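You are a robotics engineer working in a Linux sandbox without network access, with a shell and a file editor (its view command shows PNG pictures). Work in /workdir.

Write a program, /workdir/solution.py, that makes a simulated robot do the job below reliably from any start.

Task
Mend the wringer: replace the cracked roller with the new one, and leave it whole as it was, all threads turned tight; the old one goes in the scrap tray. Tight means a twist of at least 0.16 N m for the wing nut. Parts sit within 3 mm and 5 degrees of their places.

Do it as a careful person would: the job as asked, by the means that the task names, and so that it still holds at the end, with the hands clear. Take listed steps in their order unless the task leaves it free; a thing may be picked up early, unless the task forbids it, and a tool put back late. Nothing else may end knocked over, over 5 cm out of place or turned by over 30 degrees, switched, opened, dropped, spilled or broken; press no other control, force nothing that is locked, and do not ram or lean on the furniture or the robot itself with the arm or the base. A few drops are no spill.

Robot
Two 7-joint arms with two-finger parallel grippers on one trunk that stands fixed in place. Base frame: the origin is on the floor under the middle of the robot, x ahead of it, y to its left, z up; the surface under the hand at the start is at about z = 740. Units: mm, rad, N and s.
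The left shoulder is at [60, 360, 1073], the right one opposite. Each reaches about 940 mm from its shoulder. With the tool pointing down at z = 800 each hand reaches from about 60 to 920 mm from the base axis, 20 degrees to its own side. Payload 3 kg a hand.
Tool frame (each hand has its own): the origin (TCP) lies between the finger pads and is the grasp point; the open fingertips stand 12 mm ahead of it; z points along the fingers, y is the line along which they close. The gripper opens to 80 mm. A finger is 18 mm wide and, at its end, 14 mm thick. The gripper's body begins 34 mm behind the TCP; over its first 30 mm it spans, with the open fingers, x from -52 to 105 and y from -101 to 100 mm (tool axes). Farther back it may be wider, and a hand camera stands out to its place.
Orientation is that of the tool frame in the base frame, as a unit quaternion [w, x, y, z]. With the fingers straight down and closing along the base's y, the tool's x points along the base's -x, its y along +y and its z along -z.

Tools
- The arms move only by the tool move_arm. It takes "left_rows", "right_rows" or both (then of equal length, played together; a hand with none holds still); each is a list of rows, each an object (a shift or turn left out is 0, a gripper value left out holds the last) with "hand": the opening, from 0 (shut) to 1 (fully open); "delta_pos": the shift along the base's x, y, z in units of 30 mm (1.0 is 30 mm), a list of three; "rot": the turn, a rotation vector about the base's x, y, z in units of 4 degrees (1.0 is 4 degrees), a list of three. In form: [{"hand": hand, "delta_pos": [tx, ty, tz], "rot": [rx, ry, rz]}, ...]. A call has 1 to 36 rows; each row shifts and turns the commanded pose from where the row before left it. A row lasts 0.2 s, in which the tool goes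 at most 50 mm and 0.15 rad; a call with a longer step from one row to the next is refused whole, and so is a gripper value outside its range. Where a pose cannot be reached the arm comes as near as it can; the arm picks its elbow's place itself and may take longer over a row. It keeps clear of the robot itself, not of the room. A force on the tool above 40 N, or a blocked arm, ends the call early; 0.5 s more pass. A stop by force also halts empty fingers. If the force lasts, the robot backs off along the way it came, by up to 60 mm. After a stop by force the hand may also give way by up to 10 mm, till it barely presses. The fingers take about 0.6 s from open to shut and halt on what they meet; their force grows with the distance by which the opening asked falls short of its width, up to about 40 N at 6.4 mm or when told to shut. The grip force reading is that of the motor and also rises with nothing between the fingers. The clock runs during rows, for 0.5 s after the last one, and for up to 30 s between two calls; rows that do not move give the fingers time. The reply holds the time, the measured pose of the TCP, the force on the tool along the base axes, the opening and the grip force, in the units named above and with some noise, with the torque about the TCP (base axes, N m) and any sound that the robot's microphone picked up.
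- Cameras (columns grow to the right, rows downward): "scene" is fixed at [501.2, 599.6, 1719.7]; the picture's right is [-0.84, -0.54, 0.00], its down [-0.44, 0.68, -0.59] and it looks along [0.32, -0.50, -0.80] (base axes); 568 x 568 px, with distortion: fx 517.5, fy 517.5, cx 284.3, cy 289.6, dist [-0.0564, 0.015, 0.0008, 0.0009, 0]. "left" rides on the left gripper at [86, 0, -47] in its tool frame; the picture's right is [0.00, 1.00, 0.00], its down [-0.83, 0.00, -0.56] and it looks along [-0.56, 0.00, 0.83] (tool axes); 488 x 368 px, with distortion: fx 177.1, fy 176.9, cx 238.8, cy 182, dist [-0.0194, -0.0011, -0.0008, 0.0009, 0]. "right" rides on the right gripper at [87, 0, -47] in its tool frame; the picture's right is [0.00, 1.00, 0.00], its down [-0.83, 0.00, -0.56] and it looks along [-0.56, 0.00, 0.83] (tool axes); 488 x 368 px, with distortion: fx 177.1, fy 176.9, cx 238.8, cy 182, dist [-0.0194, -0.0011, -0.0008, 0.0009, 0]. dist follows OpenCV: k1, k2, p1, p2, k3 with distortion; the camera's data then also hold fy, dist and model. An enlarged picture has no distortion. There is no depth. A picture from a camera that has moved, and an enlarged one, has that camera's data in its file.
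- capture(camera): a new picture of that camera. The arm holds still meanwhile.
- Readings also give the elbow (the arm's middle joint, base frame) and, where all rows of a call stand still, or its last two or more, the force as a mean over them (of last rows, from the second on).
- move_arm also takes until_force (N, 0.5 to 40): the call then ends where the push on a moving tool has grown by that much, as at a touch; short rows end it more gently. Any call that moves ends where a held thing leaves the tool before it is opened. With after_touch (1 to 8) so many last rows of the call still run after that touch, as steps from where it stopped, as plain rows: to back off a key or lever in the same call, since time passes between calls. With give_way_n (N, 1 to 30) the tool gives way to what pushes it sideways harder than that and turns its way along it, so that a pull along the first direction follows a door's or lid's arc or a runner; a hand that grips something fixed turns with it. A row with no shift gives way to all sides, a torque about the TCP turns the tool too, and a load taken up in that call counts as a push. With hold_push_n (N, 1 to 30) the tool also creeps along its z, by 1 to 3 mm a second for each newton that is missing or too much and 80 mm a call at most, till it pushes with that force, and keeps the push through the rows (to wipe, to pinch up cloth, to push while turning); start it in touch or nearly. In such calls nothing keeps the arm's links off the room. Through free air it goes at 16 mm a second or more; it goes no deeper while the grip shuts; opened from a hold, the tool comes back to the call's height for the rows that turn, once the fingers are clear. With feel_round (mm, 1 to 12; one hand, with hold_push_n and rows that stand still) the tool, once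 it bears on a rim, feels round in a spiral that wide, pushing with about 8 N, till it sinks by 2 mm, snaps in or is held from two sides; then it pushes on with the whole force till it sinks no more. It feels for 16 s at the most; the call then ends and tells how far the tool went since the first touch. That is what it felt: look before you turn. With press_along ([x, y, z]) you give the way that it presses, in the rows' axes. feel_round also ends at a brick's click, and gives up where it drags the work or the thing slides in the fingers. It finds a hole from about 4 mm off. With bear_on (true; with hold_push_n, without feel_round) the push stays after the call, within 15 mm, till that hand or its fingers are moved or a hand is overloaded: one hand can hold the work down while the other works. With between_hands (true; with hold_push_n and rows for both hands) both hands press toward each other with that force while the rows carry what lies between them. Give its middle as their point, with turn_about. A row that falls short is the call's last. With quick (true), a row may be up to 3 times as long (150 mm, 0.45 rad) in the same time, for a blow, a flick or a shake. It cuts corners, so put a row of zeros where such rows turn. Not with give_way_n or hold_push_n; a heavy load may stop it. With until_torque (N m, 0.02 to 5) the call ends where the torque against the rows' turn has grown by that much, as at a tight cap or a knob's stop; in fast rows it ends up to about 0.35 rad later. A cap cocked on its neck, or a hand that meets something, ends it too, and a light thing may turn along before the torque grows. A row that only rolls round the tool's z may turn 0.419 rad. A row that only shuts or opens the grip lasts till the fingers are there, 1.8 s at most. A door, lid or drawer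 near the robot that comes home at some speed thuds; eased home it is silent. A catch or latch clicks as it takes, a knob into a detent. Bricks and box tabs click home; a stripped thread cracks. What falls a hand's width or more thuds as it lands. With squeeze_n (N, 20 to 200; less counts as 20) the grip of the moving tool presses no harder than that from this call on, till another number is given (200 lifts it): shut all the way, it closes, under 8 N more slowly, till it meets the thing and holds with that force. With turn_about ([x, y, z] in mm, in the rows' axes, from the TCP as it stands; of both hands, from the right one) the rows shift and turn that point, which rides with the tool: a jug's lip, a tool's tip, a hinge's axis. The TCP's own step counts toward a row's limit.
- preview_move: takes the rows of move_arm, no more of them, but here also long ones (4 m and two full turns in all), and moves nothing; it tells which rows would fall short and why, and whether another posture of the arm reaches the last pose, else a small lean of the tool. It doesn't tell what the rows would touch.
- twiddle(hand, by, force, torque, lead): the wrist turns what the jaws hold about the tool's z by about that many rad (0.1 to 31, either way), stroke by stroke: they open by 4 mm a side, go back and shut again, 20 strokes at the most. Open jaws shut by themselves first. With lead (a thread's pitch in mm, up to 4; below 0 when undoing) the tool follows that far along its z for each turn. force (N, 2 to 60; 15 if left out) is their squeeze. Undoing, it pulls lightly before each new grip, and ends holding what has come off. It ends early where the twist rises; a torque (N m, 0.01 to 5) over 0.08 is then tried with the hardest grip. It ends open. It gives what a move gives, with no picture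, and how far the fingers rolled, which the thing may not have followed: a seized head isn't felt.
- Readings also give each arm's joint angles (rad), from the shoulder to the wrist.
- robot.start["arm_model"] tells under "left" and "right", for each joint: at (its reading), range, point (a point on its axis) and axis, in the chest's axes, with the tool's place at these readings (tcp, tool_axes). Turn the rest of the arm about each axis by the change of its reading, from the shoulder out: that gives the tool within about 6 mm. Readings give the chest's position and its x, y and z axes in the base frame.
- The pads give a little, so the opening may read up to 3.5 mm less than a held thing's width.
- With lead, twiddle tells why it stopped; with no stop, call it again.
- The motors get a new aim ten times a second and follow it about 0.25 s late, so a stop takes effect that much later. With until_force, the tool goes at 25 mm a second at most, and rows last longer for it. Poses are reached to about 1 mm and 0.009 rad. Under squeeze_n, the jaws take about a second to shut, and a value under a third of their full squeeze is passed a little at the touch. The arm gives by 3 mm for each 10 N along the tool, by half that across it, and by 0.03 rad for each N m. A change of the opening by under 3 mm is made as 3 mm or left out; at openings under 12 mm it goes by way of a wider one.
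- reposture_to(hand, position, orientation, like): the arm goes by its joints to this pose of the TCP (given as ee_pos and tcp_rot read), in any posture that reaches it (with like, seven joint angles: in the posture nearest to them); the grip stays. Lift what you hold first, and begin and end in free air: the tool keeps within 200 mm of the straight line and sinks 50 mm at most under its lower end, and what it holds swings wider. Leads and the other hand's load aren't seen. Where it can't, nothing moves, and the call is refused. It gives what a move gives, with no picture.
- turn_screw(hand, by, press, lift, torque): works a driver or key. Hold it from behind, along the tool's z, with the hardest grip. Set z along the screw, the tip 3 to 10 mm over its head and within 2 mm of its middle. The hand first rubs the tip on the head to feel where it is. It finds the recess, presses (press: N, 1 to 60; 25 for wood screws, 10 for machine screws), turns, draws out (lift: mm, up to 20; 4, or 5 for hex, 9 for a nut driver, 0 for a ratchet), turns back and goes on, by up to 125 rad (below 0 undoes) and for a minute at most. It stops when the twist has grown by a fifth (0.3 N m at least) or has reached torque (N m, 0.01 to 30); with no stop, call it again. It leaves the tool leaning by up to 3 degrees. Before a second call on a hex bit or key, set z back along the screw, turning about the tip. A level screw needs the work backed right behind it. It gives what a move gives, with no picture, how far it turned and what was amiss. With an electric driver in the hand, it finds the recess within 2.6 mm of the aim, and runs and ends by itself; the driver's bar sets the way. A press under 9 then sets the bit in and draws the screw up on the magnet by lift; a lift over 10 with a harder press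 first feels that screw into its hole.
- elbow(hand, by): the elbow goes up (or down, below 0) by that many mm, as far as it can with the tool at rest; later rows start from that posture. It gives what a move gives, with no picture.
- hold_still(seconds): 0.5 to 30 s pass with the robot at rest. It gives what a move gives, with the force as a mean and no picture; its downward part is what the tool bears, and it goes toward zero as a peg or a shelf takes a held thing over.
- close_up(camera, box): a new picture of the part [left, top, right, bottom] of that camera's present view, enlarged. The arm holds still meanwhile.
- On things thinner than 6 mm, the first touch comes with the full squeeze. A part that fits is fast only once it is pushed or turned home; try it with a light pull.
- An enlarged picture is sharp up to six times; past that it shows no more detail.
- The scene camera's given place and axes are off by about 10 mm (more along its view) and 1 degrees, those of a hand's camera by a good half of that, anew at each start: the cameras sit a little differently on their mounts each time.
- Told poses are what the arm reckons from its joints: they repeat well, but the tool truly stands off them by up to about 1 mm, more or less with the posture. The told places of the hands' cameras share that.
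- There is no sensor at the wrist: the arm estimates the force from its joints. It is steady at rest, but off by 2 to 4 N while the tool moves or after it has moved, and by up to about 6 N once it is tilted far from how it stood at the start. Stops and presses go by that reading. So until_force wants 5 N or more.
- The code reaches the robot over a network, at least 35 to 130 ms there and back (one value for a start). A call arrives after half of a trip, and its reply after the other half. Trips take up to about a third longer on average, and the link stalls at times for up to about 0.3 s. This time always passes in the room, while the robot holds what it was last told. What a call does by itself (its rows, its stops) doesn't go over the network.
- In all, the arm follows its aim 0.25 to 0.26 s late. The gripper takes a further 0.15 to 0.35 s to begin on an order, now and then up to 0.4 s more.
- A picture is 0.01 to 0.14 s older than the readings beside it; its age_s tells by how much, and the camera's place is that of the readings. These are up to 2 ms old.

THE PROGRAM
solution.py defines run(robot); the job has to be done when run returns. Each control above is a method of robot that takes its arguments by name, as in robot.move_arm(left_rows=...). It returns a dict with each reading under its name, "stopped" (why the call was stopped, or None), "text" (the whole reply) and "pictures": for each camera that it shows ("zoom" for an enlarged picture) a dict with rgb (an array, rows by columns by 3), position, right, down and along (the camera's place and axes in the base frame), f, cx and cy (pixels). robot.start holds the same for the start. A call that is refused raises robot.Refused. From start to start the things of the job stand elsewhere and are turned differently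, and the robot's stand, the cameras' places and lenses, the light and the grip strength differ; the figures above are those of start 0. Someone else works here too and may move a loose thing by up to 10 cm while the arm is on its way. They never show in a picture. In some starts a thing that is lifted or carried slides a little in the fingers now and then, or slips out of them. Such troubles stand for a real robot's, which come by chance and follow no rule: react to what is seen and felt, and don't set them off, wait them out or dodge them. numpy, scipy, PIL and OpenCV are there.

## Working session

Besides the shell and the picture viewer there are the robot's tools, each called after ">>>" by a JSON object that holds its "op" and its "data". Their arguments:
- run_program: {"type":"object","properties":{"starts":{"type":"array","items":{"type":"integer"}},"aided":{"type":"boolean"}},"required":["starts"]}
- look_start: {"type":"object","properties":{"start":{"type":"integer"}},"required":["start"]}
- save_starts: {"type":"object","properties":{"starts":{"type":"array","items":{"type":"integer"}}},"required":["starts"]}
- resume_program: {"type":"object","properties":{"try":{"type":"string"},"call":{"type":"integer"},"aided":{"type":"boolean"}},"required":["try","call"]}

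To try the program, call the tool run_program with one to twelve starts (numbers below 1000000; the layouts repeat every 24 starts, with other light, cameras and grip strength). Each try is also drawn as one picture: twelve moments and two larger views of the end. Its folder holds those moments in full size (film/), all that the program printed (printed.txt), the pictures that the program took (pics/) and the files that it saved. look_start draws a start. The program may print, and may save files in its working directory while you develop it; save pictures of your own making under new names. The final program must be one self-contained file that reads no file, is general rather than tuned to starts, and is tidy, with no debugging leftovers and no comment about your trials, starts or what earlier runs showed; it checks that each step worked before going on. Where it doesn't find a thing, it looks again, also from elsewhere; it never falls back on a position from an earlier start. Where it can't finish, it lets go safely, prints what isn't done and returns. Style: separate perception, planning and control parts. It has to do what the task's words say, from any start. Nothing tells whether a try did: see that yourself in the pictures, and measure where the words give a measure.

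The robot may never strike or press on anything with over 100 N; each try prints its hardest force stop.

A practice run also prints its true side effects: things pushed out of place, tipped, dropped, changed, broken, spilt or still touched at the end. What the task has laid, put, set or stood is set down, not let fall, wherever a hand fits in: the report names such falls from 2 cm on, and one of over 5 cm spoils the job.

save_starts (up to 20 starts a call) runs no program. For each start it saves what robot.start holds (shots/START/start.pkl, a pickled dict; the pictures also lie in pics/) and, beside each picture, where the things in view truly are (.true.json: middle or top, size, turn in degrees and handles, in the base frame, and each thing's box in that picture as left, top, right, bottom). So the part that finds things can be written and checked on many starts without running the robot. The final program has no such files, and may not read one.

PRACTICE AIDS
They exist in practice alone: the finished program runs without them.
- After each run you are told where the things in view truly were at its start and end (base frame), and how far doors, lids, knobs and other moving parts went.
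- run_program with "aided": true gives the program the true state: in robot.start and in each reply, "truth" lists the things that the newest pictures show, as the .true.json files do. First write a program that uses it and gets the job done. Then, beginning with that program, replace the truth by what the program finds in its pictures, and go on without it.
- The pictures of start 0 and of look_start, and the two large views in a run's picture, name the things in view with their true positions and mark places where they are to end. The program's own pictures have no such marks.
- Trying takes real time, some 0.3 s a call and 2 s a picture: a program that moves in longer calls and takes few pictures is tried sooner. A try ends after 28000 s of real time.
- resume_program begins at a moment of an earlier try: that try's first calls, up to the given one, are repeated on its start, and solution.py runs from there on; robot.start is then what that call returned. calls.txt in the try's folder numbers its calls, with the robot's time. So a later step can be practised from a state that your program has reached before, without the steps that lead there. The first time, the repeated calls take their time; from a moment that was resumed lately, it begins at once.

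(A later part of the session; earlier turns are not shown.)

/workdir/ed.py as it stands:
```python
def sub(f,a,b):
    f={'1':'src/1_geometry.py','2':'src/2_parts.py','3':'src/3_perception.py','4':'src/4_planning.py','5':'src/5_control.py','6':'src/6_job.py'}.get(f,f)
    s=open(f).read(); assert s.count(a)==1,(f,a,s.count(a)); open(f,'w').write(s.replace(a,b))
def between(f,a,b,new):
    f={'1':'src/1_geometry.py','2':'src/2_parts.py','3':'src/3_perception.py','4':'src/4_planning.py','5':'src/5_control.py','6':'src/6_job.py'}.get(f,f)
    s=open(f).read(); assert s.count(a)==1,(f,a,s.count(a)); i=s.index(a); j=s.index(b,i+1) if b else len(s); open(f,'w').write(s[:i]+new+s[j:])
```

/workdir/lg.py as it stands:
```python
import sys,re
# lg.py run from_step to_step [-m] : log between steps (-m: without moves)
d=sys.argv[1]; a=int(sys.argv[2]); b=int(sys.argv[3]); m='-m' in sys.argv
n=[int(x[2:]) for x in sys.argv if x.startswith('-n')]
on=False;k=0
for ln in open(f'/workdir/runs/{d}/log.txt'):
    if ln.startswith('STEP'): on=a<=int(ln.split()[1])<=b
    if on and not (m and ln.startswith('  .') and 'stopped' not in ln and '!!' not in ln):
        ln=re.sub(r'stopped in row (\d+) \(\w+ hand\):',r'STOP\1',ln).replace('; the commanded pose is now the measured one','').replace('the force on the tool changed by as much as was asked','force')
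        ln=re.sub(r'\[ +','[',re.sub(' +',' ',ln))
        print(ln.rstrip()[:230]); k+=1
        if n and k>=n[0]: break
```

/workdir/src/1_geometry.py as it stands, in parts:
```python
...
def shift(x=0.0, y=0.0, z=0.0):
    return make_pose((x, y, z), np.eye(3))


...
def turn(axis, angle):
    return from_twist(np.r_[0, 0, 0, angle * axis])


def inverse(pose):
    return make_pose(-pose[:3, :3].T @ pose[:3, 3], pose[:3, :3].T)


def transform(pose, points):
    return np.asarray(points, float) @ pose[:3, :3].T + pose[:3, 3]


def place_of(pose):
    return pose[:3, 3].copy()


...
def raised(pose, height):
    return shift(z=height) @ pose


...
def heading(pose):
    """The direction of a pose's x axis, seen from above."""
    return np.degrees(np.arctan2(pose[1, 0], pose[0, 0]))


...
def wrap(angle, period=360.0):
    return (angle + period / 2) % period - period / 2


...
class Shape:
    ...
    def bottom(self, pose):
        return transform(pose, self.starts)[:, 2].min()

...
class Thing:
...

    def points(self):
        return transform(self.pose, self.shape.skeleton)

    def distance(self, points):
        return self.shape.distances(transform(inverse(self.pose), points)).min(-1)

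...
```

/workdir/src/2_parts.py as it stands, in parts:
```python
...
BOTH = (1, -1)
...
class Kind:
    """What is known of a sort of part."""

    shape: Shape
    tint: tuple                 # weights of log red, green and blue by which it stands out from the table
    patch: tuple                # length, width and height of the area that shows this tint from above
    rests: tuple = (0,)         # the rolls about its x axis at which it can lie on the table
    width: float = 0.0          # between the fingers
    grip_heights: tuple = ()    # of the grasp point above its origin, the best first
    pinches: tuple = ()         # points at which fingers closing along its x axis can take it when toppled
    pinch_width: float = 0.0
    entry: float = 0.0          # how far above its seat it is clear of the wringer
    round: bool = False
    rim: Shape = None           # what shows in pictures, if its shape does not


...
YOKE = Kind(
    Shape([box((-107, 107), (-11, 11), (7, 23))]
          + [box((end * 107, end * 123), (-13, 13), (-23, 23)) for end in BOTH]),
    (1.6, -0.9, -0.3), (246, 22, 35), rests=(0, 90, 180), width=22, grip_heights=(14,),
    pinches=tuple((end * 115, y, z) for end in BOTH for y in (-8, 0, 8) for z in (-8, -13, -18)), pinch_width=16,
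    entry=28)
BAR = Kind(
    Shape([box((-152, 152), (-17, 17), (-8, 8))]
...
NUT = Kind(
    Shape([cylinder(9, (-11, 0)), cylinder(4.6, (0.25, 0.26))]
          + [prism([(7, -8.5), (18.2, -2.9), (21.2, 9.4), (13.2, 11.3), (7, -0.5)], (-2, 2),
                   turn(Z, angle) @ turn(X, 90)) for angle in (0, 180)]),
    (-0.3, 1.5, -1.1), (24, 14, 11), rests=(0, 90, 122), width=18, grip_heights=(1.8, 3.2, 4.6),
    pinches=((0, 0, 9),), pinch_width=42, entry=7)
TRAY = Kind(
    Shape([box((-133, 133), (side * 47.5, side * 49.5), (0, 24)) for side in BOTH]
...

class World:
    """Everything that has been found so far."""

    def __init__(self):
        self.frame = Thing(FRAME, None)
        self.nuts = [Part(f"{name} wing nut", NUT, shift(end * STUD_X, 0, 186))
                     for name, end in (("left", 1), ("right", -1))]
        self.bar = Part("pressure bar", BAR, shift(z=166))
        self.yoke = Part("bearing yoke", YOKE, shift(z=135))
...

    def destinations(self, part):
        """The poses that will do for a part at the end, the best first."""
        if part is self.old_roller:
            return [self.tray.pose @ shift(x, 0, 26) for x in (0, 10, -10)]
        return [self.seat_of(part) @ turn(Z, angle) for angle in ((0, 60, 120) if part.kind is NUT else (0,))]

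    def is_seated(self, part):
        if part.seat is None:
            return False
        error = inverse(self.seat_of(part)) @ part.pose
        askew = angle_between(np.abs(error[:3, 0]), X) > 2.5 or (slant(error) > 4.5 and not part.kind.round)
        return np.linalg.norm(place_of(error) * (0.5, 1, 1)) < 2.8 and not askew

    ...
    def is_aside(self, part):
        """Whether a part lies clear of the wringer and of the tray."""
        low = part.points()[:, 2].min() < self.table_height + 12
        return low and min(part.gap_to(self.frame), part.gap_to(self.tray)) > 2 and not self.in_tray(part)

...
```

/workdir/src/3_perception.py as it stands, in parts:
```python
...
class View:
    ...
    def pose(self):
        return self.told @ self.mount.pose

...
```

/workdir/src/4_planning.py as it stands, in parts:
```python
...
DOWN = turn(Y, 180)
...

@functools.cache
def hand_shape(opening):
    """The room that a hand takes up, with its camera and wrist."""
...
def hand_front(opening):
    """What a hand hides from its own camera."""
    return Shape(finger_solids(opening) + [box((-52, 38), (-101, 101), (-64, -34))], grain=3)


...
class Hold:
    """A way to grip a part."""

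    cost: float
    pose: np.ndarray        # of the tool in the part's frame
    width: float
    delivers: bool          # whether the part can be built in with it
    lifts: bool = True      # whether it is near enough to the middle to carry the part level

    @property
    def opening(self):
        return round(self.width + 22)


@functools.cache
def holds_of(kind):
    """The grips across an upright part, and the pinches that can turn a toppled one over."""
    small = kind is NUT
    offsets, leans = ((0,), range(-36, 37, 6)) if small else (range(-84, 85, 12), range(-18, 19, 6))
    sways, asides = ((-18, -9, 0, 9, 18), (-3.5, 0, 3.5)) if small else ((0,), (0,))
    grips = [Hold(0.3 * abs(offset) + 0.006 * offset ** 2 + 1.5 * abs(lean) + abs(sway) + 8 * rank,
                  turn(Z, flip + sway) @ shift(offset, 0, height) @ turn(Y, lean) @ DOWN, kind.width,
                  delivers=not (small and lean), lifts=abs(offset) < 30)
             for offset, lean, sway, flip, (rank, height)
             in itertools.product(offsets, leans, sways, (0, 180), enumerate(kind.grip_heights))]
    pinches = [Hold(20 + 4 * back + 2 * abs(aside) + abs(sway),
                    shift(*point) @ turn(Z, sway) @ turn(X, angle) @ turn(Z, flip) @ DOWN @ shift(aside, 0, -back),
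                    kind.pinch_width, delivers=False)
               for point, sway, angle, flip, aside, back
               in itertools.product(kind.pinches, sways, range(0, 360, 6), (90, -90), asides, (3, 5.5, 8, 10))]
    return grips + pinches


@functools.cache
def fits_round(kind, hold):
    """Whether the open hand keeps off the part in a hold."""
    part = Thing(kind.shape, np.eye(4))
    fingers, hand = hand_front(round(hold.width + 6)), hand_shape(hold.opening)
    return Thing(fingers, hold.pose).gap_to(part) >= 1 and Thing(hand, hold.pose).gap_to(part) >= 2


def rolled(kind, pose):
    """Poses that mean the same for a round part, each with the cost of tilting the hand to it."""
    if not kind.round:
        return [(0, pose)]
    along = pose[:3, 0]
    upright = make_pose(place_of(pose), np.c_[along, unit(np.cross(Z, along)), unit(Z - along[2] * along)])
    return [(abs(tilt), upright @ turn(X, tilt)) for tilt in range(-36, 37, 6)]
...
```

>>> {"op": "run_program", "data": {"starts": [24,25,29,32], "aided": true}}

```text
start 24: the program ran to its end; ended at 581 s after 350 calls; force stops 0; side effects: none; picture: runs/023_start24/film.png
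truly, at the start (base frame, mm): new roller middle [678.0, 302.0, 766.0], turned -142.0 degrees; bearing yoke middle [770.0, 0.0, 875.0], turned -90.0 degrees; pressure bar middle [770.0, 0.0, 906.0], turned -90.0 degrees; wing nut middle [770.0, 134.0, 926.0], turned -90.0 degrees; wing nut middle [770.0, -134.0, 926.0], turned -90.0 degrees; cracked roller middle [770.0, 0.0, 844.0], turned -90.0 degrees; scrap top [835.0, -327.0, 744.0], turned 9.0 degrees
truly, at the end (base frame, mm): new roller middle [678.0, 302.0, 766.0], turned -142.0 degrees; bearing yoke middle [770.0, 0.0, 875.0], turned -90.0 degrees; pressure bar middle [770.0, 0.0, 906.0], turned -90.0 degrees; wing nut middle [770.0, 134.0, 929.0], turned -154.0 degrees; wing nut middle [662.0, -281.0, 748.0], turned -28.0 degrees; cracked roller middle [770.0, 0.0, 844.0], turned -90.0 degrees; scrap top [835.0, -327.0, 744.0], turned 9.0 degrees; scrap tray middle [835.0, -327.0, 752.0], turned 9.0 degrees
truly, parts that move: wringer crank turns from 0 (shut) to 360 (open) degrees: 0 at the start, 0 to 0 on the way, 0 at the end
DRILL drop left wing nut [676.1 494.1 877.6|15.4 p0.5 r-0.2]
Setback (screw on the left wing nut): the left wing nut slipped out of the fingers.
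DRILL drop right wing nut [663.9 -213.9 828.2|-179.6 p-0.1 r0.3]
Setback (take off the right wing nut): the right wing nut slipped out of the fingers.
Setback (screw on the right wing nut): the fingers missed the right wing nut.
Setback (screw on the right wing nut): the fingers missed the right wing nut.
Setback (screw on the right wing nut): no hand can take the right wing nut as it lies.
Setback (screw on the right wing nut): no hand can take the right wing nut as it lies.
Setback (screw on the right wing nut): no hand can take the right wing nut as it lies.
Setback (screw on the right wing nut): no hand can take the right wing nut as it lies.
Stopped: could not screw on the right wing nut. Not done: screw on the right wing nut; take off the left wing nut; screw on the left wing nut; take off the right wing nut; screw on the right wing nut.

start 25: the program ran to its end; ended at 836 s after 495 calls; force stops 0; side effects: none; picture: runs/023_start25/film.png
truly, at the start (base frame, mm): new roller middle [595.0, 209.0, 762.0], turned 73.0 degrees; bearing yoke middle [720.0, 0.0, 875.0], turned -90.0 degrees; pressure bar middle [720.0, 0.0, 906.0], turned -90.0 degrees; wing nut middle [720.0, 134.0, 926.0], turned -90.0 degrees; wing nut middle [720.0, -134.0, 926.0], turned -90.0 degrees; cracked roller middle [720.0, 0.0, 844.0], turned -90.0 degrees; scrap top [790.0, -268.0, 744.0], turned 19.0 degrees
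truly, at the end (base frame, mm): new roller middle [595.0, 209.0, 762.0], turned 73.0 degrees; bearing yoke middle [720.0, 0.0, 875.0], turned -90.0 degrees; pressure bar middle [719.0, 0.0, 906.0], turned -90.0 degrees; wing nut middle [713.0, 149.0, 925.0], turned 64.0 degrees; wing nut middle [720.0, -134.0, 928.0], turned 151.0 degrees; cracked roller middle [720.0, 0.0, 844.0], turned -90.0 degrees; scrap top [790.0, -268.0, 744.0], turned 19.0 degrees; scrap tray middle [790.0, -268.0, 752.0], turned 19.0 degrees
truly, parts that move: wringer crank turns from 0 (shut) to 360 (open) degrees: 0 at the start, 0 to 0 on the way, 0 at the end
DRILL drop left wing nut [664.4 459.8 887.9|44.8 p0.5 r-0.0]
Setback (screw on the left wing nut): the left wing nut slipped out of the fingers.
DRILL drop right wing nut [755.4 -405.3 841.0|121.8 p-0.4 r0.0]
DRILL drop right wing nut [752.6 -404.9 957.4|105.7 p-0.2 r0.0]
Setback (take off the left wing nut): the left wing nut slipped out of the fingers.
DRILL drop left wing nut [716.1 149.8 954.4|-116.6 p0.1 r0.1]
Setback (screw on the left wing nut): the left wing nut slipped out of the fingers.
Stopped: the left wing nut is nowhere in sight. Not done: screw on the left wing nut; take off the right wing nut; screw on the right wing nut.

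start 29: the program ran to its end; ended at 606 s after 352 calls; force stops 0; side effects: none; picture: runs/023_start29/film.png
truly, at the start (base frame, mm): new roller middle [820.0, 344.0, 770.0], turned -23.0 degrees; bearing yoke middle [720.0, 50.0, 875.0], turned -90.0 degrees; pressure bar middle [720.0, 50.0, 906.0], turned -90.0 degrees; wing nut middle [720.0, 184.0, 926.0], turned -90.0 degrees; wing nut middle [720.0, -84.0, 926.0], turned -90.0 degrees; cracked roller middle [720.0, 50.0, 844.0], turned -90.0 degrees; scrap top [781.0, -323.0, 744.0], turned 6.0 degrees
truly, at the end (base frame, mm): new roller middle [820.0, 344.0, 770.0], turned -23.0 degrees; bearing yoke middle [720.0, 50.0, 875.0], turned -90.0 degrees; pressure bar middle [719.0, 50.0, 906.0], turned -90.0 degrees; wing nut middle [720.0, 184.0, 928.0], turned 28.0 degrees; wing nut middle [625.0, -84.0, 749.0], turned 49.0 degrees; cracked roller middle [720.0, 50.0, 844.0], turned -90.0 degrees; scrap top [781.0, -323.0, 744.0], turned 6.0 degrees; scrap tray middle [781.0, -323.0, 752.0], turned 6.0 degrees
truly, parts that move: wringer crank turns from 0 (shut) to 360 (open) degrees: 0 at the start, 0 to 0 on the way, 0 at the end
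DRILL drop left wing nut [667.5 338.8 911.5|26.4 p0.2 r0.1]
Setback (take off the left wing nut): the left wing nut slipped out of the fingers.
Setback (take off the right wing nut): the right wing nut slipped out of the fingers.
Setback (screw on the right wing nut): no hand can take the right wing nut as it lies.
Setback (screw on the right wing nut): no hand can take the right wing nut as it lies.
Setback (screw on the right wing nut): no hand can take the right wing nut as it lies.
Setback (screw on the right wing nut): no hand can take the right wing nut as it lies.
Setback (screw on the right wing nut): no hand can take the right wing nut as it lies.
Setback (screw on the right wing nut): no hand can take the right wing nut as it lies.
Stopped: could not screw on the right wing nut. Not done: screw on the right wing nut; take off the left wing nut; screw on the left wing nut; take off the right wing nut; screw on the right wing nut.

start 32: the program ran to its end; ended at 329 s after 202 calls; force stops 0; side effects: none; picture: runs/023_start32/film.png
truly, at the start (base frame, mm): new roller middle [838.0, 200.0, 762.0], turned 1.0 degrees; bearing yoke middle [720.0, 0.0, 875.0], turned -90.0 degrees; pressure bar middle [720.0, 0.0, 906.0], turned -90.0 degrees; wing nut middle [720.0, 134.0, 926.0], turned -90.0 degrees; wing nut middle [720.0, -134.0, 926.0], turned -90.0 degrees; cracked roller middle [720.0, 0.0, 844.0], turned -90.0 degrees; scrap top [689.0, -325.0, 744.0], turned 11.0 degrees; wringer crank middle [720.0, -18.0, 797.0], turned to 0.0 degrees (shut 0.0, open 360.0)
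truly, at the end (base frame, mm): new roller middle [838.0, 194.0, 762.0], turned 1.0 degrees; bearing yoke middle [720.0, 0.0, 875.0], turned -90.0 degrees; pressure bar middle [719.0, 0.0, 906.0], turned -90.0 degrees; wing nut middle [709.0, 200.0, 751.0], turned -103.0 degrees; wing nut middle [720.0, -134.0, 926.0], turned -90.0 degrees; cracked roller middle [720.0, 0.0, 844.0], turned -90.0 degrees; scrap top [689.0, -325.0, 744.0], turned 11.0 degrees; scrap tray middle [689.0, -325.0, 752.0], turned 11.0 degrees
truly, parts that move: wringer crank turns from 0 (shut) to 360 (open) degrees: 0 at the start, 0 to 0 on the way, 0 at the end
DRILL drop left wing nut [713.5 158.3 954.1|5.9 p0.5 r0.4]
Setback (take off the left wing nut): the left wing nut slipped out of the fingers.
Setback (screw on the left wing nut): no hand can take the left wing nut as it lies.
Setback (screw on the left wing nut): no hand can take the left wing nut as it lies.
Setback (screw on the left wing nut): no hand can take the left wing nut as it lies.
Setback (screw on the left wing nut): no hand can take the left wing nut as it lies.
Setback (screw on the left wing nut): no hand can take the left wing nut as it lies.
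Setback (screw on the left wing nut): no hand can take the left wing nut as it lies.
Stopped: could not screw on the left wing nut. Not done: screw on the left wing nut; take off the right wing nut; screw on the right wing nut; take off the left wing nut; screw on the left wing nut; t
```

```bash
cd /workdir && python3 lg.py 023_start24 2 4 | grep -v "n8 \|n9 \|n1 " | cut -c1-190 | awk '/DRILL/{p=1} p' | head -120
```

```text
DRILL drop left wing nut [676.1 494.1 877.6|15.4 p0.5 r-0.2]
 .131 t208 l n4 [681.7 472.3 885.6] y18.7 F[0.5 -0.7 -0.4] Tz0.01 g26.0 j7=0.07 !!heard: thud
Setback (screw on the left wing nut): the left wing nut slipped out of the fingers.
 .134 t212 l n4 [678.8 476.3 930. ] y18.7 F[-0.4 -0.6 -0.1] Tz0.00 g54.0 j7=0.07
 .136 t214 l n7 [609.3 473. 975.8] y0.2 F[-0.1 0.2 0.9] Tz-0.05 g54.0 j7=-0.15
 fit33 sightings nut q=0.39 [737.5 378.0 751.6|91.7 p-0.9 r-0.1] from [736.8 378.0 751.5|60.0 p0.0 r0.0] n6 0.5s
 fit34 sightings nut q=0.41 [742.2 378.6 749.2|78.7 p-13.0 r76.8] from [736.8 378.0 749.5|60.0 p0.0 r90.0] n12 0.9s
 fit35 sightings nut q=0.41 [745.6 373.3 754.6|-96.5 p19.1 r51.7] from [736.8 378.0 748.2|60.0 p0.0 r58.0] n12 0.9s
 fit36 sightings nut q=0.81 [675.1 492.9 750.9|15.4 p-0.3 r-0.3] from [666.8 490.0 751.5|0.0 p0.0 r0.0] n6 0.6s
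 fit37 sightings nut q=0.32 [669.4 500.3 751.2|-163.1 p7.2 r82.5] from [666.8 490.0 749.5|0.0 p0.0 r90.0] n12 1.1s
 fit38 sightings nut q=0.29 [667.2 487.1 740.8|27.5 p-8.6 r57.8] from [666.8 490.0 748.2|0.0 p0.0 r58.0] n12 1.0s
 fit39 sightings nut q=0.19 [568.7 257.7 749.7|-111.9 p0.7 r-0.3] from [578.8 240.0 751.5|140.0 p0.0 r0.0] n6 0.5s
 fit40 sightings nut q=0.25 [579.9 222.1 750.7|11.3 p7.6 r82.4] from [578.8 240.0 749.5|140.0 p0.0 r90.0] n12 0.8s
 fit41 sightings nut q=0.27 [591.2 238.0 755.1|-131.6 p-19.3 r51.0] from [578.8 240.0 748.2|140.0 p0.0 r58.0] n12 0.8s
 .142 t225 l n13 [653.2 556.2 929.8] y-69.6 F[1.2 0.7 0.7] Tz-0.04 g54.0 j7=-1.43
 .145 t230 l n14 [675.6 493.7 823.3] y15.5 F[-0.7 -0.5 1.9] Tz-0.09 g39.8 j7=0.04
 .147 t232 l n4 [675.1 493.3 783.8] y15.4 F[-0.8 0.6 1.2] Tz0.11 g39.8 j7=0.04
 .149 t235 l n2 [675.1 493.2 752.8] y15.5 F[-0.2 -1.2 1.7] Tz0.11 g39.8 j7=0.04
 .151 t238 l n7 [674.9 493.6 778.6] y15.5 F[-0.2 -1.6 -1.1] Tz-0.06 g17.0 j7=0.04
 fit44 inspect_grip nut q=0.95 [676.1 493.0 775.2|15.3 p0.7 r-0.4] from [675.1 493.2 775.3|15.4 p0.0 r-0.3] n3 0.4s
 .153 t244 l n23 [769.3 133.8 955.3] y72.1 F[-0.4 0.6 0.8] Tz0.06 g17.0 j7=1.54
 fit45 inspect_grip nut q=0.95 [769.6 134.1 951.5|72.1 p0.4 r-0.2] from [769.6 134.3 951.4|72.0 p0.4 r-0.2] n3 0.5s
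 .155 t246 l n2 [769.1 133. 955.2] y72.0 F[0.2 0.4 0.3] Tz0.01 g17.0 j7=1.53
 .157 t255 l n35 [770. 133.9 934.8] y162.5 F[-2.4 2.9 1. ] Tz0.09 g17.0 j7=-2.88
 .158 t256 l n2 [770. 133.8 934.9] y162.5 F[-0.3 4.1 -4. ] Tz0.07 g17.0 j7=-2.88
 .161 t260 l n4 [770.3 132.5 975.2] y162.5 F[0.1 0.1 1. ] Tz-0.06 g54.0 j7=-2.90
 fit46 take_hold nut q=0.96 [770.5 133.3 931.9|163.3 p0.1 r-0.1] from [770.4 133.5 931.2|162.5 p0.0 r0.0] n6 1.4s
 .166 t268 l n7 [770. 133. 962.] y-16.6 F[0.5 0.8 1.9] Tz0.12 g54.0 j7=0.08
 .169 t274 l n6 [769.5 133.8 929. ] y-153.1 F[-4.2 3.4 1.4] Tz0.11 g17.2 j7=-2.15
 .190 t308 l n2 [769.7 134. 928.1] y-152.9 F[-1.6 2.7 -5.1] Tz-0.03 g17.2 j7=-2.14
 .193 t312 l n4 [770.6 132.9 968.2] y-152.9 F[-1. 0. -0.2] Tz-0.05 g54.2 j7=-2.15
 done [770.5 133.3 929.0|27.0 p0.1 r0.2] truth [([770.0, 134.0, 929.0], -154.0, 0), ([770.0, -134.0, 926.0], -90.0, 0)]
STEP 3 take off the right wing nut call 193 t=312.1
 .194 t317 l n24 [560. 399.3 1089.8] y-0.1 F[0.3 0.6 0.6] Tz0.03 g54.2 j7=-0.08
 .196 t324 r n24 [768.6 -136.2 984.8] y152.5 F[0.1 -0.4 -0.3] Tz0.11 g54.0 j7=-2.20
 fit47 take_hold nut q=0.94 [770.5 -134.3 927.6|90.9 p-0.0 r0.1] from [770.5 -134.5 926.6|90.0 p-0.0 r-0.1] n6 1.4s
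 .200 t332 r n16 [769. -134.6 962.7] y90.9 F[-0.6 0.9 0.4] Tz0.00 g54.0 j7=-1.18
 .203 t336 r n3 [769.7 -134. 930. ] y153.0 F[-3.6 0.4 0.8] Tz0.07 g16.0 j7=-2.19
 .239 t394 r n2 [769.3 -133.7 931.3] y153.2 F[-4. 0.1 -8.3] Tz0.06 g16.0 j7=-2.19
 .246 t404 r n2 [769.1 -133.7 931.6] y152.7 F[-0.7 2.3 -8.4] Tz0.13 g16.0 j7=-2.18
 .253 t413 r n2 [769.3 -133.8 932.2] y152.9 F[-1.8 2. -7.2] Tz0.11 g16.0 j7=-2.19
 .260 t423 r n2 [769.2 -133.8 932.1] y152.9 F[-2.5 2.1 -7.5] Tz0.04 g16.2 j7=-2.19
 .267 t433 r n2 [770. -134.2 936.5] y152.8 F[0.4 0.6 0.5] Tz0.00 g16.2 j7=-2.19
 .268 t434 r n3 [770.1 -133.9 962. ] y152.7 F[-0.1 0. 1.2] Tz0.05 g16.0 j7=-2.19
 fit48 inspect_grip nut q=0.97 [769.1 -133.0 961.3|-49.7 p-0.4 r-0.4] from [771.9 -134.6 963.0|-26.0 p-0.0 r-0.1] n3 0.4s
 .270 t441 r n23 [661.7 -214.7 828.5] y22.8 F[-0.6 0.3 0. ] Tz0.15 g16.0 j7=-0.09
DRILL drop right wing nut [663.9 -213.9 828.2|-179.6 p-0.1 r0.3]
 .271 t443 r n4 [661.2 -214.9 806.4] y22.4 F[0.2 -0.9 0.6] Tz0.03 g25.0 j7=-0.15
Setback (take off the right wing nut): the right wing nut slipped out of the fingers.
 .274 t447 r n5 [664.8 -216.2 851.2] y22.4 F[-0.1 0.6 0.1] Tz-0.11 g53.8 j7=-0.16
 .276 t449 r n7 [594. -214.8 975.8] y0.2 F[0.8 -0.6 1.7] Tz0.03 g53.8 j7=0.24
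 fit49 sightings nut q=0.29 [756.8 -186.1 751.8|-97.5 p-0.3 r-0.7] from [767.3 -189.9 751.5|120.0 p0.0 r0.0] n6 0.5s
 fit50 sightings nut q=0.39 [774.9 -168.4 750.1|-62.9 p-6.5 r83.5] from [767.3 -189.9 749.5|120.0 p0.0 r90.0] n12 0.8s
 fit51 sightings nut q=0.32 [772.5 -172.8 755.5|52.0 p2.0 r57.1] from [767.3 -189.9 748.2|120.0 p0.0 r58.0] n12 0.8s
 fit52 sightings nut q=0.31 [646.9 -263.1 749.7|-175.6 p-0.2 r0.2] from [649.3 -255.9 751.5|100.0 p0.0 r0.0] n6 0.5s
 fit53 sightings nut q=0.90 [642.4 -261.2 746.3|-105.9 p-18.1 r71.9] from [649.3 -255.9 749.5|100.0 p0.0 r90.0] n12 0.9s
 fit54 sightings nut q=0.39 [645.1 -263.5 743.0|-118.7 p10.2 r57.5] from [649.3 -255.9 748.2|100.0 p0.0 r58.0] n12 0.9s
 fit55 sightings nut q=0.37 [699.6 -366.5 752.8|106.5 p-1.1 r0.9] from [681.3 -369.9 751.5|80.0 p0.0 r0.0] n6 0.4s
 fit56 sightings nut q=0.40 [699.5 -373.2 750.8|114.1 p-8.3 r81.7] from [681.3 -369.9 749.5|80.0 p0.0 r90.0] n12 0.8s
 fit57 sightings nut q=0.36 [703.2 -373.2 747.7|104.3 p10.9 r55.0] from [681.3 -369.9 748.2|80.0 p0.0 r58.0] n12 0.8s
 fit58 sightings nut q=0.14 [768.2 -130.4 926.1|-129.3 p-0.5 r0.1] from [770.5 -134.5 926.6|90.0 p-0.0 r-0.1] n3 0.1s
 .283 t460 r n13 [638.5 -275.5 848.6] y70.2 F[-0.4 -0.6 0.2] Tz0.08 g53.8 j7=-0.94
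 done [640.8 -260.3 749.7|-105.6 p-15.5 r74.3] truth [([770.0, 134.0, 929.0], -154.0, 0), ([640.0, -260.0, 749.0], -105.0, 90)]
STEP 4 screw on the right wing nut call 284 t=459.5
 .286 t471 r n17 [606.5 -260.5 824.3] y-16.0 F[-0.1 -0.4 -1.3] Tz0.13 g63.8 j7=0.29
 .288 t473 r n4 [621.7 -262.2 789.6] y-15.7 F[0. 0.8 -0.4] Tz0.16 g63.8 j7=0.23
 .290 t476 r n2 [633.4 -259.7 762.5] y-15.9 F[-0.1 -0.4 0.9] Tz0.16 g63.8 j7=0.23
Setback (screw on the right wing nut): the fingers missed the right wing nut.
 .293 t481 r n5 [617.7 -263.3 804.3] y-15.9 F[0.1 0.9 -1.4] Tz-0.04 g54.4 j7=0.24
 fit62 sightings nut q=0.32 [759.2 -168.5 752.3|-179.9 p-2.0 r-0.4] from [768.4 -188.7 751.5|60.0 p0.0 r0.0] n6 0.5s
 fit63 sightings nut q=0.35 [761.9 -164.2 749.8|-25.4 p-14.1 r75.8] from [768.4 -188.7 749.5|60.0 p0.0 r90.0] n12 0.8s
 fit64 sightings nut q=0.36 [780.4 -179.0 744.4|151.3 p-12.2 r55.9] from [768.4 -188.7 748.2|60.0 p0.0 r58.0] n12 0.8s
 fit65 sightings nut q=0.31 [650.6 -266.5 751.5|145.2 p0.8 r0.7] from [648.4 -266.7 751.5|120.0 p0.0 r0.0] n6 0.5s
 fit66 sightings nut q=0.85 [647.8 -270.7 745.8|-61.3 p-17.8 r72.2] from [648.4 -266.7 749.5|120.0 p0.0 r90.0] n12 1.0s
 fit67 sightings nut q=0.36 [643.8 -273.3 747.3|94.7 p3.9 r58.4] from [648.4 -266.7 748.2|120.0 p0.0 r58.0] n12 0.9s
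 fit68 sightings nut q=0.50 [693.9 -334.9 750.9|101.9 p0.3 r-0.3] from [680.4 -328.7 751.5|60.0 p0.0 r0.0] n6 0.5s
 fit69 sightings nut q=0.39 [689.2 -331.5 749.7|-50.3 p-2.6 r87.4] from [680.4 -328.7 749.5|60.0 p0.0 r90.0] n12 0.8s
 fit70 sightings nut q=0.50 [687.4 -343.0 752.7|-91.1 p14.3 r54.4] from [680.4 -328.7 748.2|60.0 p0.0 r58.0] n12 0.8s
 .301 t494 r n13 [644.8 -285.5 849. ] y70.6 F[1. -0.6 -0.4] Tz-0.09 g54.4 j7=-1.03
 .304 t507 r n12 [606.6 -292.4 821.5] y28.2 F[0.7 -0.6 -0.6] Tz0.21 g64.4 j7=-0.99
 .306 t508 r n4 [621.6 -284.1 785.2] y28.4 F[0.4 -0.2 -0.5] Tz0.17 g64.4 j7=-0.99
 .308 t512 r n2 [633. -278.3 756.5] y28.8 F[0.5 -0.1 0.3] Tz0.24 g64.4 j7=-0.99
Setback (screw on the right wing nut): the fingers missed the right wing nut.
 .311 t516 r n5 [616.6 -287.2 796.6] y28.8 F[0.9 -0.1 -0.6] Tz0.19 g54.2 j7=-0.98
 .313 t519 r n11 [578.5 -270.1 975.7] y0.0 F[1.5 0.1 -1.1] Tz-0.14 g54.2 j7=0.11
 fit73 sightings nut q=0.33 [675.9 -288.9 750.2|123.1 p4.3 r0.1] from [669.0 -285.6 751.5|120.0 p0.0 r0.0] n6 0.6s
 fit74 sightings nut q=0.39 [661.0 -284.6 749.2|-40.3 p0.6 r88.6] from [669.0 -285.6 749.5|120.0 p0.0 r90.0] n12 1.0s
 fit75 sightings nut q=0.92 [666.1 -281.7 744.2|-28.7 p0.4 r58.4] from [669.0 -285.6 748.2|120.0 p0.0 r58.0] n12 1.0s
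 fit76 sightings nut q=0.41 [768.1 -165.1 750.4|176.7 p1.8 r-1.0] from [769.0 -187.6 751.5|60.0 p0.0 r0.0] n6 0.5s
 fit77 sightings nut q=0.39 [764.3 -161.5 749.1|153.0 p-3.2 r86.8] from [769.0 -187.6 749.5|60.0 p0.0 r90.0] n12 0.9s
 fit78 sightings nut q=0.43 [773.6 -185.6 752.6|57.3 p-8.6 r56.5] from [769.0 -187.6 748.2|60.0 p0.0 r58.0] n12 0.9s
 fit79 sightings nut q=0.23 [535.6 -22.1 751.1|102.0 p2.3 r1.1] from [535.0 -15.6 751.5|120.0 p0.0 r0.0] n6 0.5s
 fit80 sightings nut q=0.25 [528.8 -17.1 749.4|-100.7 p-14.1 r75.8] from [535.0 -15.6 749.5|120.0 p0.0 r90.0] n12 0.9s
 fit81 sightings nut q=0.30 [534.0 -18.5 741.9|12.4 p11.4 r54.8] from [535.0 -15.6 748.2|120.0 p0.0 r58.0] n12 0.9s
 .319 t530 r n13 [662.6 -295.1 846.1] y69.9 F[-0.4 0.5 0.3] Tz0.26 g54.2 j7=-1.17
Setback (screw on the right wing nut): no hand can take the right wing nut as it lies.
 .321 t532 r n5 [662.8 -293.6 890.9] y69.9 F[0.2 -0.5 1.5] Tz-0.06 g54.2 j7=-1.15
 .323 t536 r n13 [593.8 -281.7 975.2] y0.1 F[1.2 -0.9 0.4] Tz-0.22 g54.2 j7=0.08
 fit83 sightings nut q=0.34 [665.0 -280.4 751.6|139.4 p0.0 r-0.1] from [665.0 -281.2 751.5|140.0 p0.0 r0.0] n6 0.5s
 fit84 sightings nut q=0.43 [663.6 -282.3 749.5|-34.2 p4.8 r85.2] from [665.0 -281.2 749.5|140.0 p0.0 r90.0] n12 0.9s
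 fit85 sightings nut q=0.91 [666.2 -281.2 743.7|-28.4 p0.3 r57.8] from [665.0 -281.2 748.2|140.0 p0.0 r58.0] n12 0.9s
 fit86 sightings nut q=0.30 [770.4 -182.4 751.3|132.8 p0.0 r0.4] from [769.0 -189.2 751.5|120.0 p0.0 r0.0] n6 0.4s
 fit87 sightings nut q=0.32 [776.0 -180.0 749.5|-87.5 p-3.8 r86.2] from [769.0 -189.2 749.5|120.0 p0.0 r90.0] n12 0.9s
 fit88 sightings nut q=0.37 [766.4 -189.8 753.1|-79.6 p-17.5 r53.4] from [769.0 -189.2 748.2|120.0 p0.0 r58.0] n12 0.9s
 .328 t544 r n13 [663. -294.8 846.2] y70.0 F[-0.6 1.4 -1.1] Tz0.15 g54.2 j7=-1.16
Setback (screw on the right wing nut): no hand can take the right wing nut as it lies.
 .330 t546 r n5 [663.5 -292.6 891.4] y70.0 F[-0.7 -0.3 -1.1] Tz0.12 g54.2 j7=-1.15
 .332 t550 r n13 [594. -280.7 974.9] y-0.1 F[1.3 -0.9 -0.1] Tz0.01 g54.2 j7=0.09
 fit90 sightings nut q=0.33 [669.1 -281.0 751.0|134.0 p-1.5 r-0.2] from [665.3 -282.5 751.5|140.0 p0.0 r0.0] n6 0.6s
 fit91 sightings nut q=0.44 [663.1 -282.6 749.5|-35.3 p8.8 r81.2] from [665.3 -282.5 749.5|140.0 p0.0 r90.0] n12 1.1s
 fit92 sightings nut q=0.89 [665.3 -281.4 744.9|-28.5 p-0.1 r57.9] from [665.3 -282.5 748.2|140.0 p0.0 r58.0] n12 1.0s
 fit93 sightings nut q=0.28 [768.7 -182.3 750.6|123.5 p1.1 r0.2] from [769.3 -190.5 751.5|120.0 p0.0 r0.0] n6 0.5s
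 fit94 sightings nut q=0.38 [773.8 -174.6 750.7|-179.9 p2.5 r87.5] from [769.3 -190.5 749.5|120.0 p0.0 r90.0] n12 1.0s
 fit95 sightings nut q=0.36 [775.4 -175.6 756.7|-57.0 p-7.1 r57.9] from [769.3 -190.5 748.2|120.0 p0.0 r58.0] n12 0.8s
 .337 t559 r n13 [660.9 -294.5 847.3] y70.1 F[0.2 -0.8 -1. ] Tz-0.04 g54.2 j7=-1.15
Setback (screw on the right wing nut): no hand can take the right wing nut as it lies.
 .339 t560 r n4 [661.5 -293.4 892.5] y70.1 F[0.5 -0.7 0. ] Tz-0.07 g54.2 j7=-1.14
 .341 t564 r n13 [593.6 -282.8 975.2] y-0.0 F[1.5 -0.3 -0.9] Tz0.04 g54.2 j7=0.08
 fit97 sightings nut q=0.32 [668.6 -281.5 752.1|142.4 p1.3 r-0.8] from [664.9 -281.2 751.5|140.0 p0.0 r0.0] n6 0.6s
 fit98 sightings nut q=0.43 [663.7 -281.6 746.1|-26.3 p-0.9 r88.9] from [664.9 -281.2 749.5|140.0 p0.0 r90.0] n12 1.1s
```

```bash
cd /workdir && cat > /tmp/e.py <<'EOF'
from ed import *
# parts
sub('2','''    rests: tuple = (0,)         # the rolls about its x axis at which it can lie on the table
''','''    rests: tuple = (0,)         # the rolls about its x axis at which it can lie on the table
    rights_at: float = 0.0      # the greatest roll from which it safely rocks back upright
''')
sub('2','''    pinches: tuple = ()         # points at which fingers closing along its x axis can take it when toppled
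    pinch_width: float = 0.0
''','')
between('2','''    (1.6, -0.9, -0.3), (246, 22, 35)''','BAR = Kind','''    (1.6, -0.9, -0.3), (246, 22, 35), rests=(0, 90, 180), rights_at=13, width=22, grip_heights=(14,), entry=28)
''')
between('2','''    (-0.3, 1.5, -1.1), (24, 14, 11)''','TRAY = Kind','''    (-0.3, 1.5, -1.1), (24, 14, 11), rests=(0, 90, 122), rights_at=38, width=18, grip_heights=(1.8, 3.2, 4.6), entry=7)
''')
sub('2','''    def points(self):''' if False else '''class World:''','''class World:''')
sub('1','''    def distance(self, points):
        return self.shape''','''    def bottom(self):
        return self.shape.bottom(self.pose)

    def distance(self, points):
        return self.shape''')
sub('2','''        low = part.points()[:, 2].min() < self.table_height + 12
''','''        low = part.bottom() < self.table_height + 12
''')
sub('2','''    def destinations(self, part):''','''    def floors(self, part):
        """The heights of the level faces that a part may have come to lie on."""
        over_bar = part.kind is NUT and self.is_seated(self.bar) and self.bar.distance(place_of(part.pose)) < 90
        return [self.table_height] + ([self.bar.pose[2, 3] + 8] if over_bar else [])

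    def destinations(self, part):''')
# planning
between('4','''    lifts: bool = True ''','''@functools.cache
def fits_round''','''    lifts: bool = True      # whether it is near enough to the middle to carry the part level
    low: bool = False       # whether the fingertips go down to the face that the part lies on

    @property
    def opening(self):
        return round(self.width + 22)

    def confirms(self, gap):
        """Whether fingers that halt at this gap have the part. In a low hold it may turn as they shut."""
        return (6 if self.low else self.width - 4.5) < gap < self.width + 3


@functools.cache
def grips_of(kind):
    """The holds across an upright part."""
    small = kind is NUT
    offsets, leans = ((0,), range(-36, 37, 6)) if small else (range(-84, 85, 12), range(-18, 19, 6))
    sways = (-18, -9, 0, 9, 18) if small else (0,)
    return [Hold(0.3 * abs(offset) + 0.006 * offset ** 2 + 1.5 * abs(lean) + abs(sway) + 8 * rank,
                 turn(Z, flip + sway) @ shift(offset, 0, height) @ turn(Y, lean) @ DOWN, kind.width,
                 delivers=not (small and lean), lifts=abs(offset) < 30)
            for offset, lean, sway, flip, (rank, height)
            in itertools.product(offsets, leans, sways, (0, 180), enumerate(kind.grip_heights))]


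@functools.cache
def leg_pinches():
    """Holds on a leg of the yoke, in which tilting the hand turns the yoke over."""
    return [Hold(20 + 4 * back, shift(end * 115, y, z) @ turn(X, angle) @ turn(Z, flip) @ DOWN @ shift(z=-back),
                 16, delivers=False)
            for end, y, z, angle, flip, back
            in itertools.product(BOTH, (-8, 0, 8), (-8, -13, -18), range(0, 360, 6), (90, -90), (3, 5.5, 8))]


def low_holds(nut):
    """Holds on a nut however it lies. In those from wing tip to wing tip, tilting the hand turns it over."""
    holds = []
    for yaw, lean in itertools.product(range(0, 360, 15), range(-40, 41, 8)):
        by_tips = yaw % 180 == 90
        point = transform(nut.pose, (0, 0, 7 if by_tips else -1))
        level = shift(*point[:2], nut.bottom() + 1.2) @ turn(Z, heading(nut.pose) + yaw)
        tool = level @ turn(Y, lean) @ DOWN @ shift(np.clip(lean / 4, -6, 6), 0, -12)
        tool = raised(tool, level[2, 3] - hand_front(40).bottom(tool @ shift(z=60)) - 60 * -tool[2, 2] * -1)
        width = np.ptp(transform(inverse(tool) @ nut.pose, nut.shape.starts)[:, 1])
        cost = 30 + 0.1 * lean ** 2 + (0 if by_tips else 100 + abs(wrap(yaw, 180)))
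        holds.append(Hold(cost, inverse(nut.pose) @ tool, width, delivers=False, low=True))
    return holds


def holds_on(part):
    return grips_of(part.kind) + (low_holds(part) if part.kind is NUT else leg_pinches() if part.kind is YOKE else [])


''')
EOF
python3 /tmp/e.py; grep -n "holds_of\|pinch" src/*.py
```

```text
src/4_planning.py:78:def leg_pinches():
src/4_planning.py:102:    return grips_of(part.kind) + (low_holds(part) if part.kind is NUT else leg_pinches() if part.kind is YOKE else [])
src/4_planning.py:296:                   for hold in holds_of(kind) if tool_tilt(pose @ hold.pose) < STEEPEST]
src/4_planning.py:366:        hold = min(holds_of(roller.kind), key=lambda hold: hold.cost)
```

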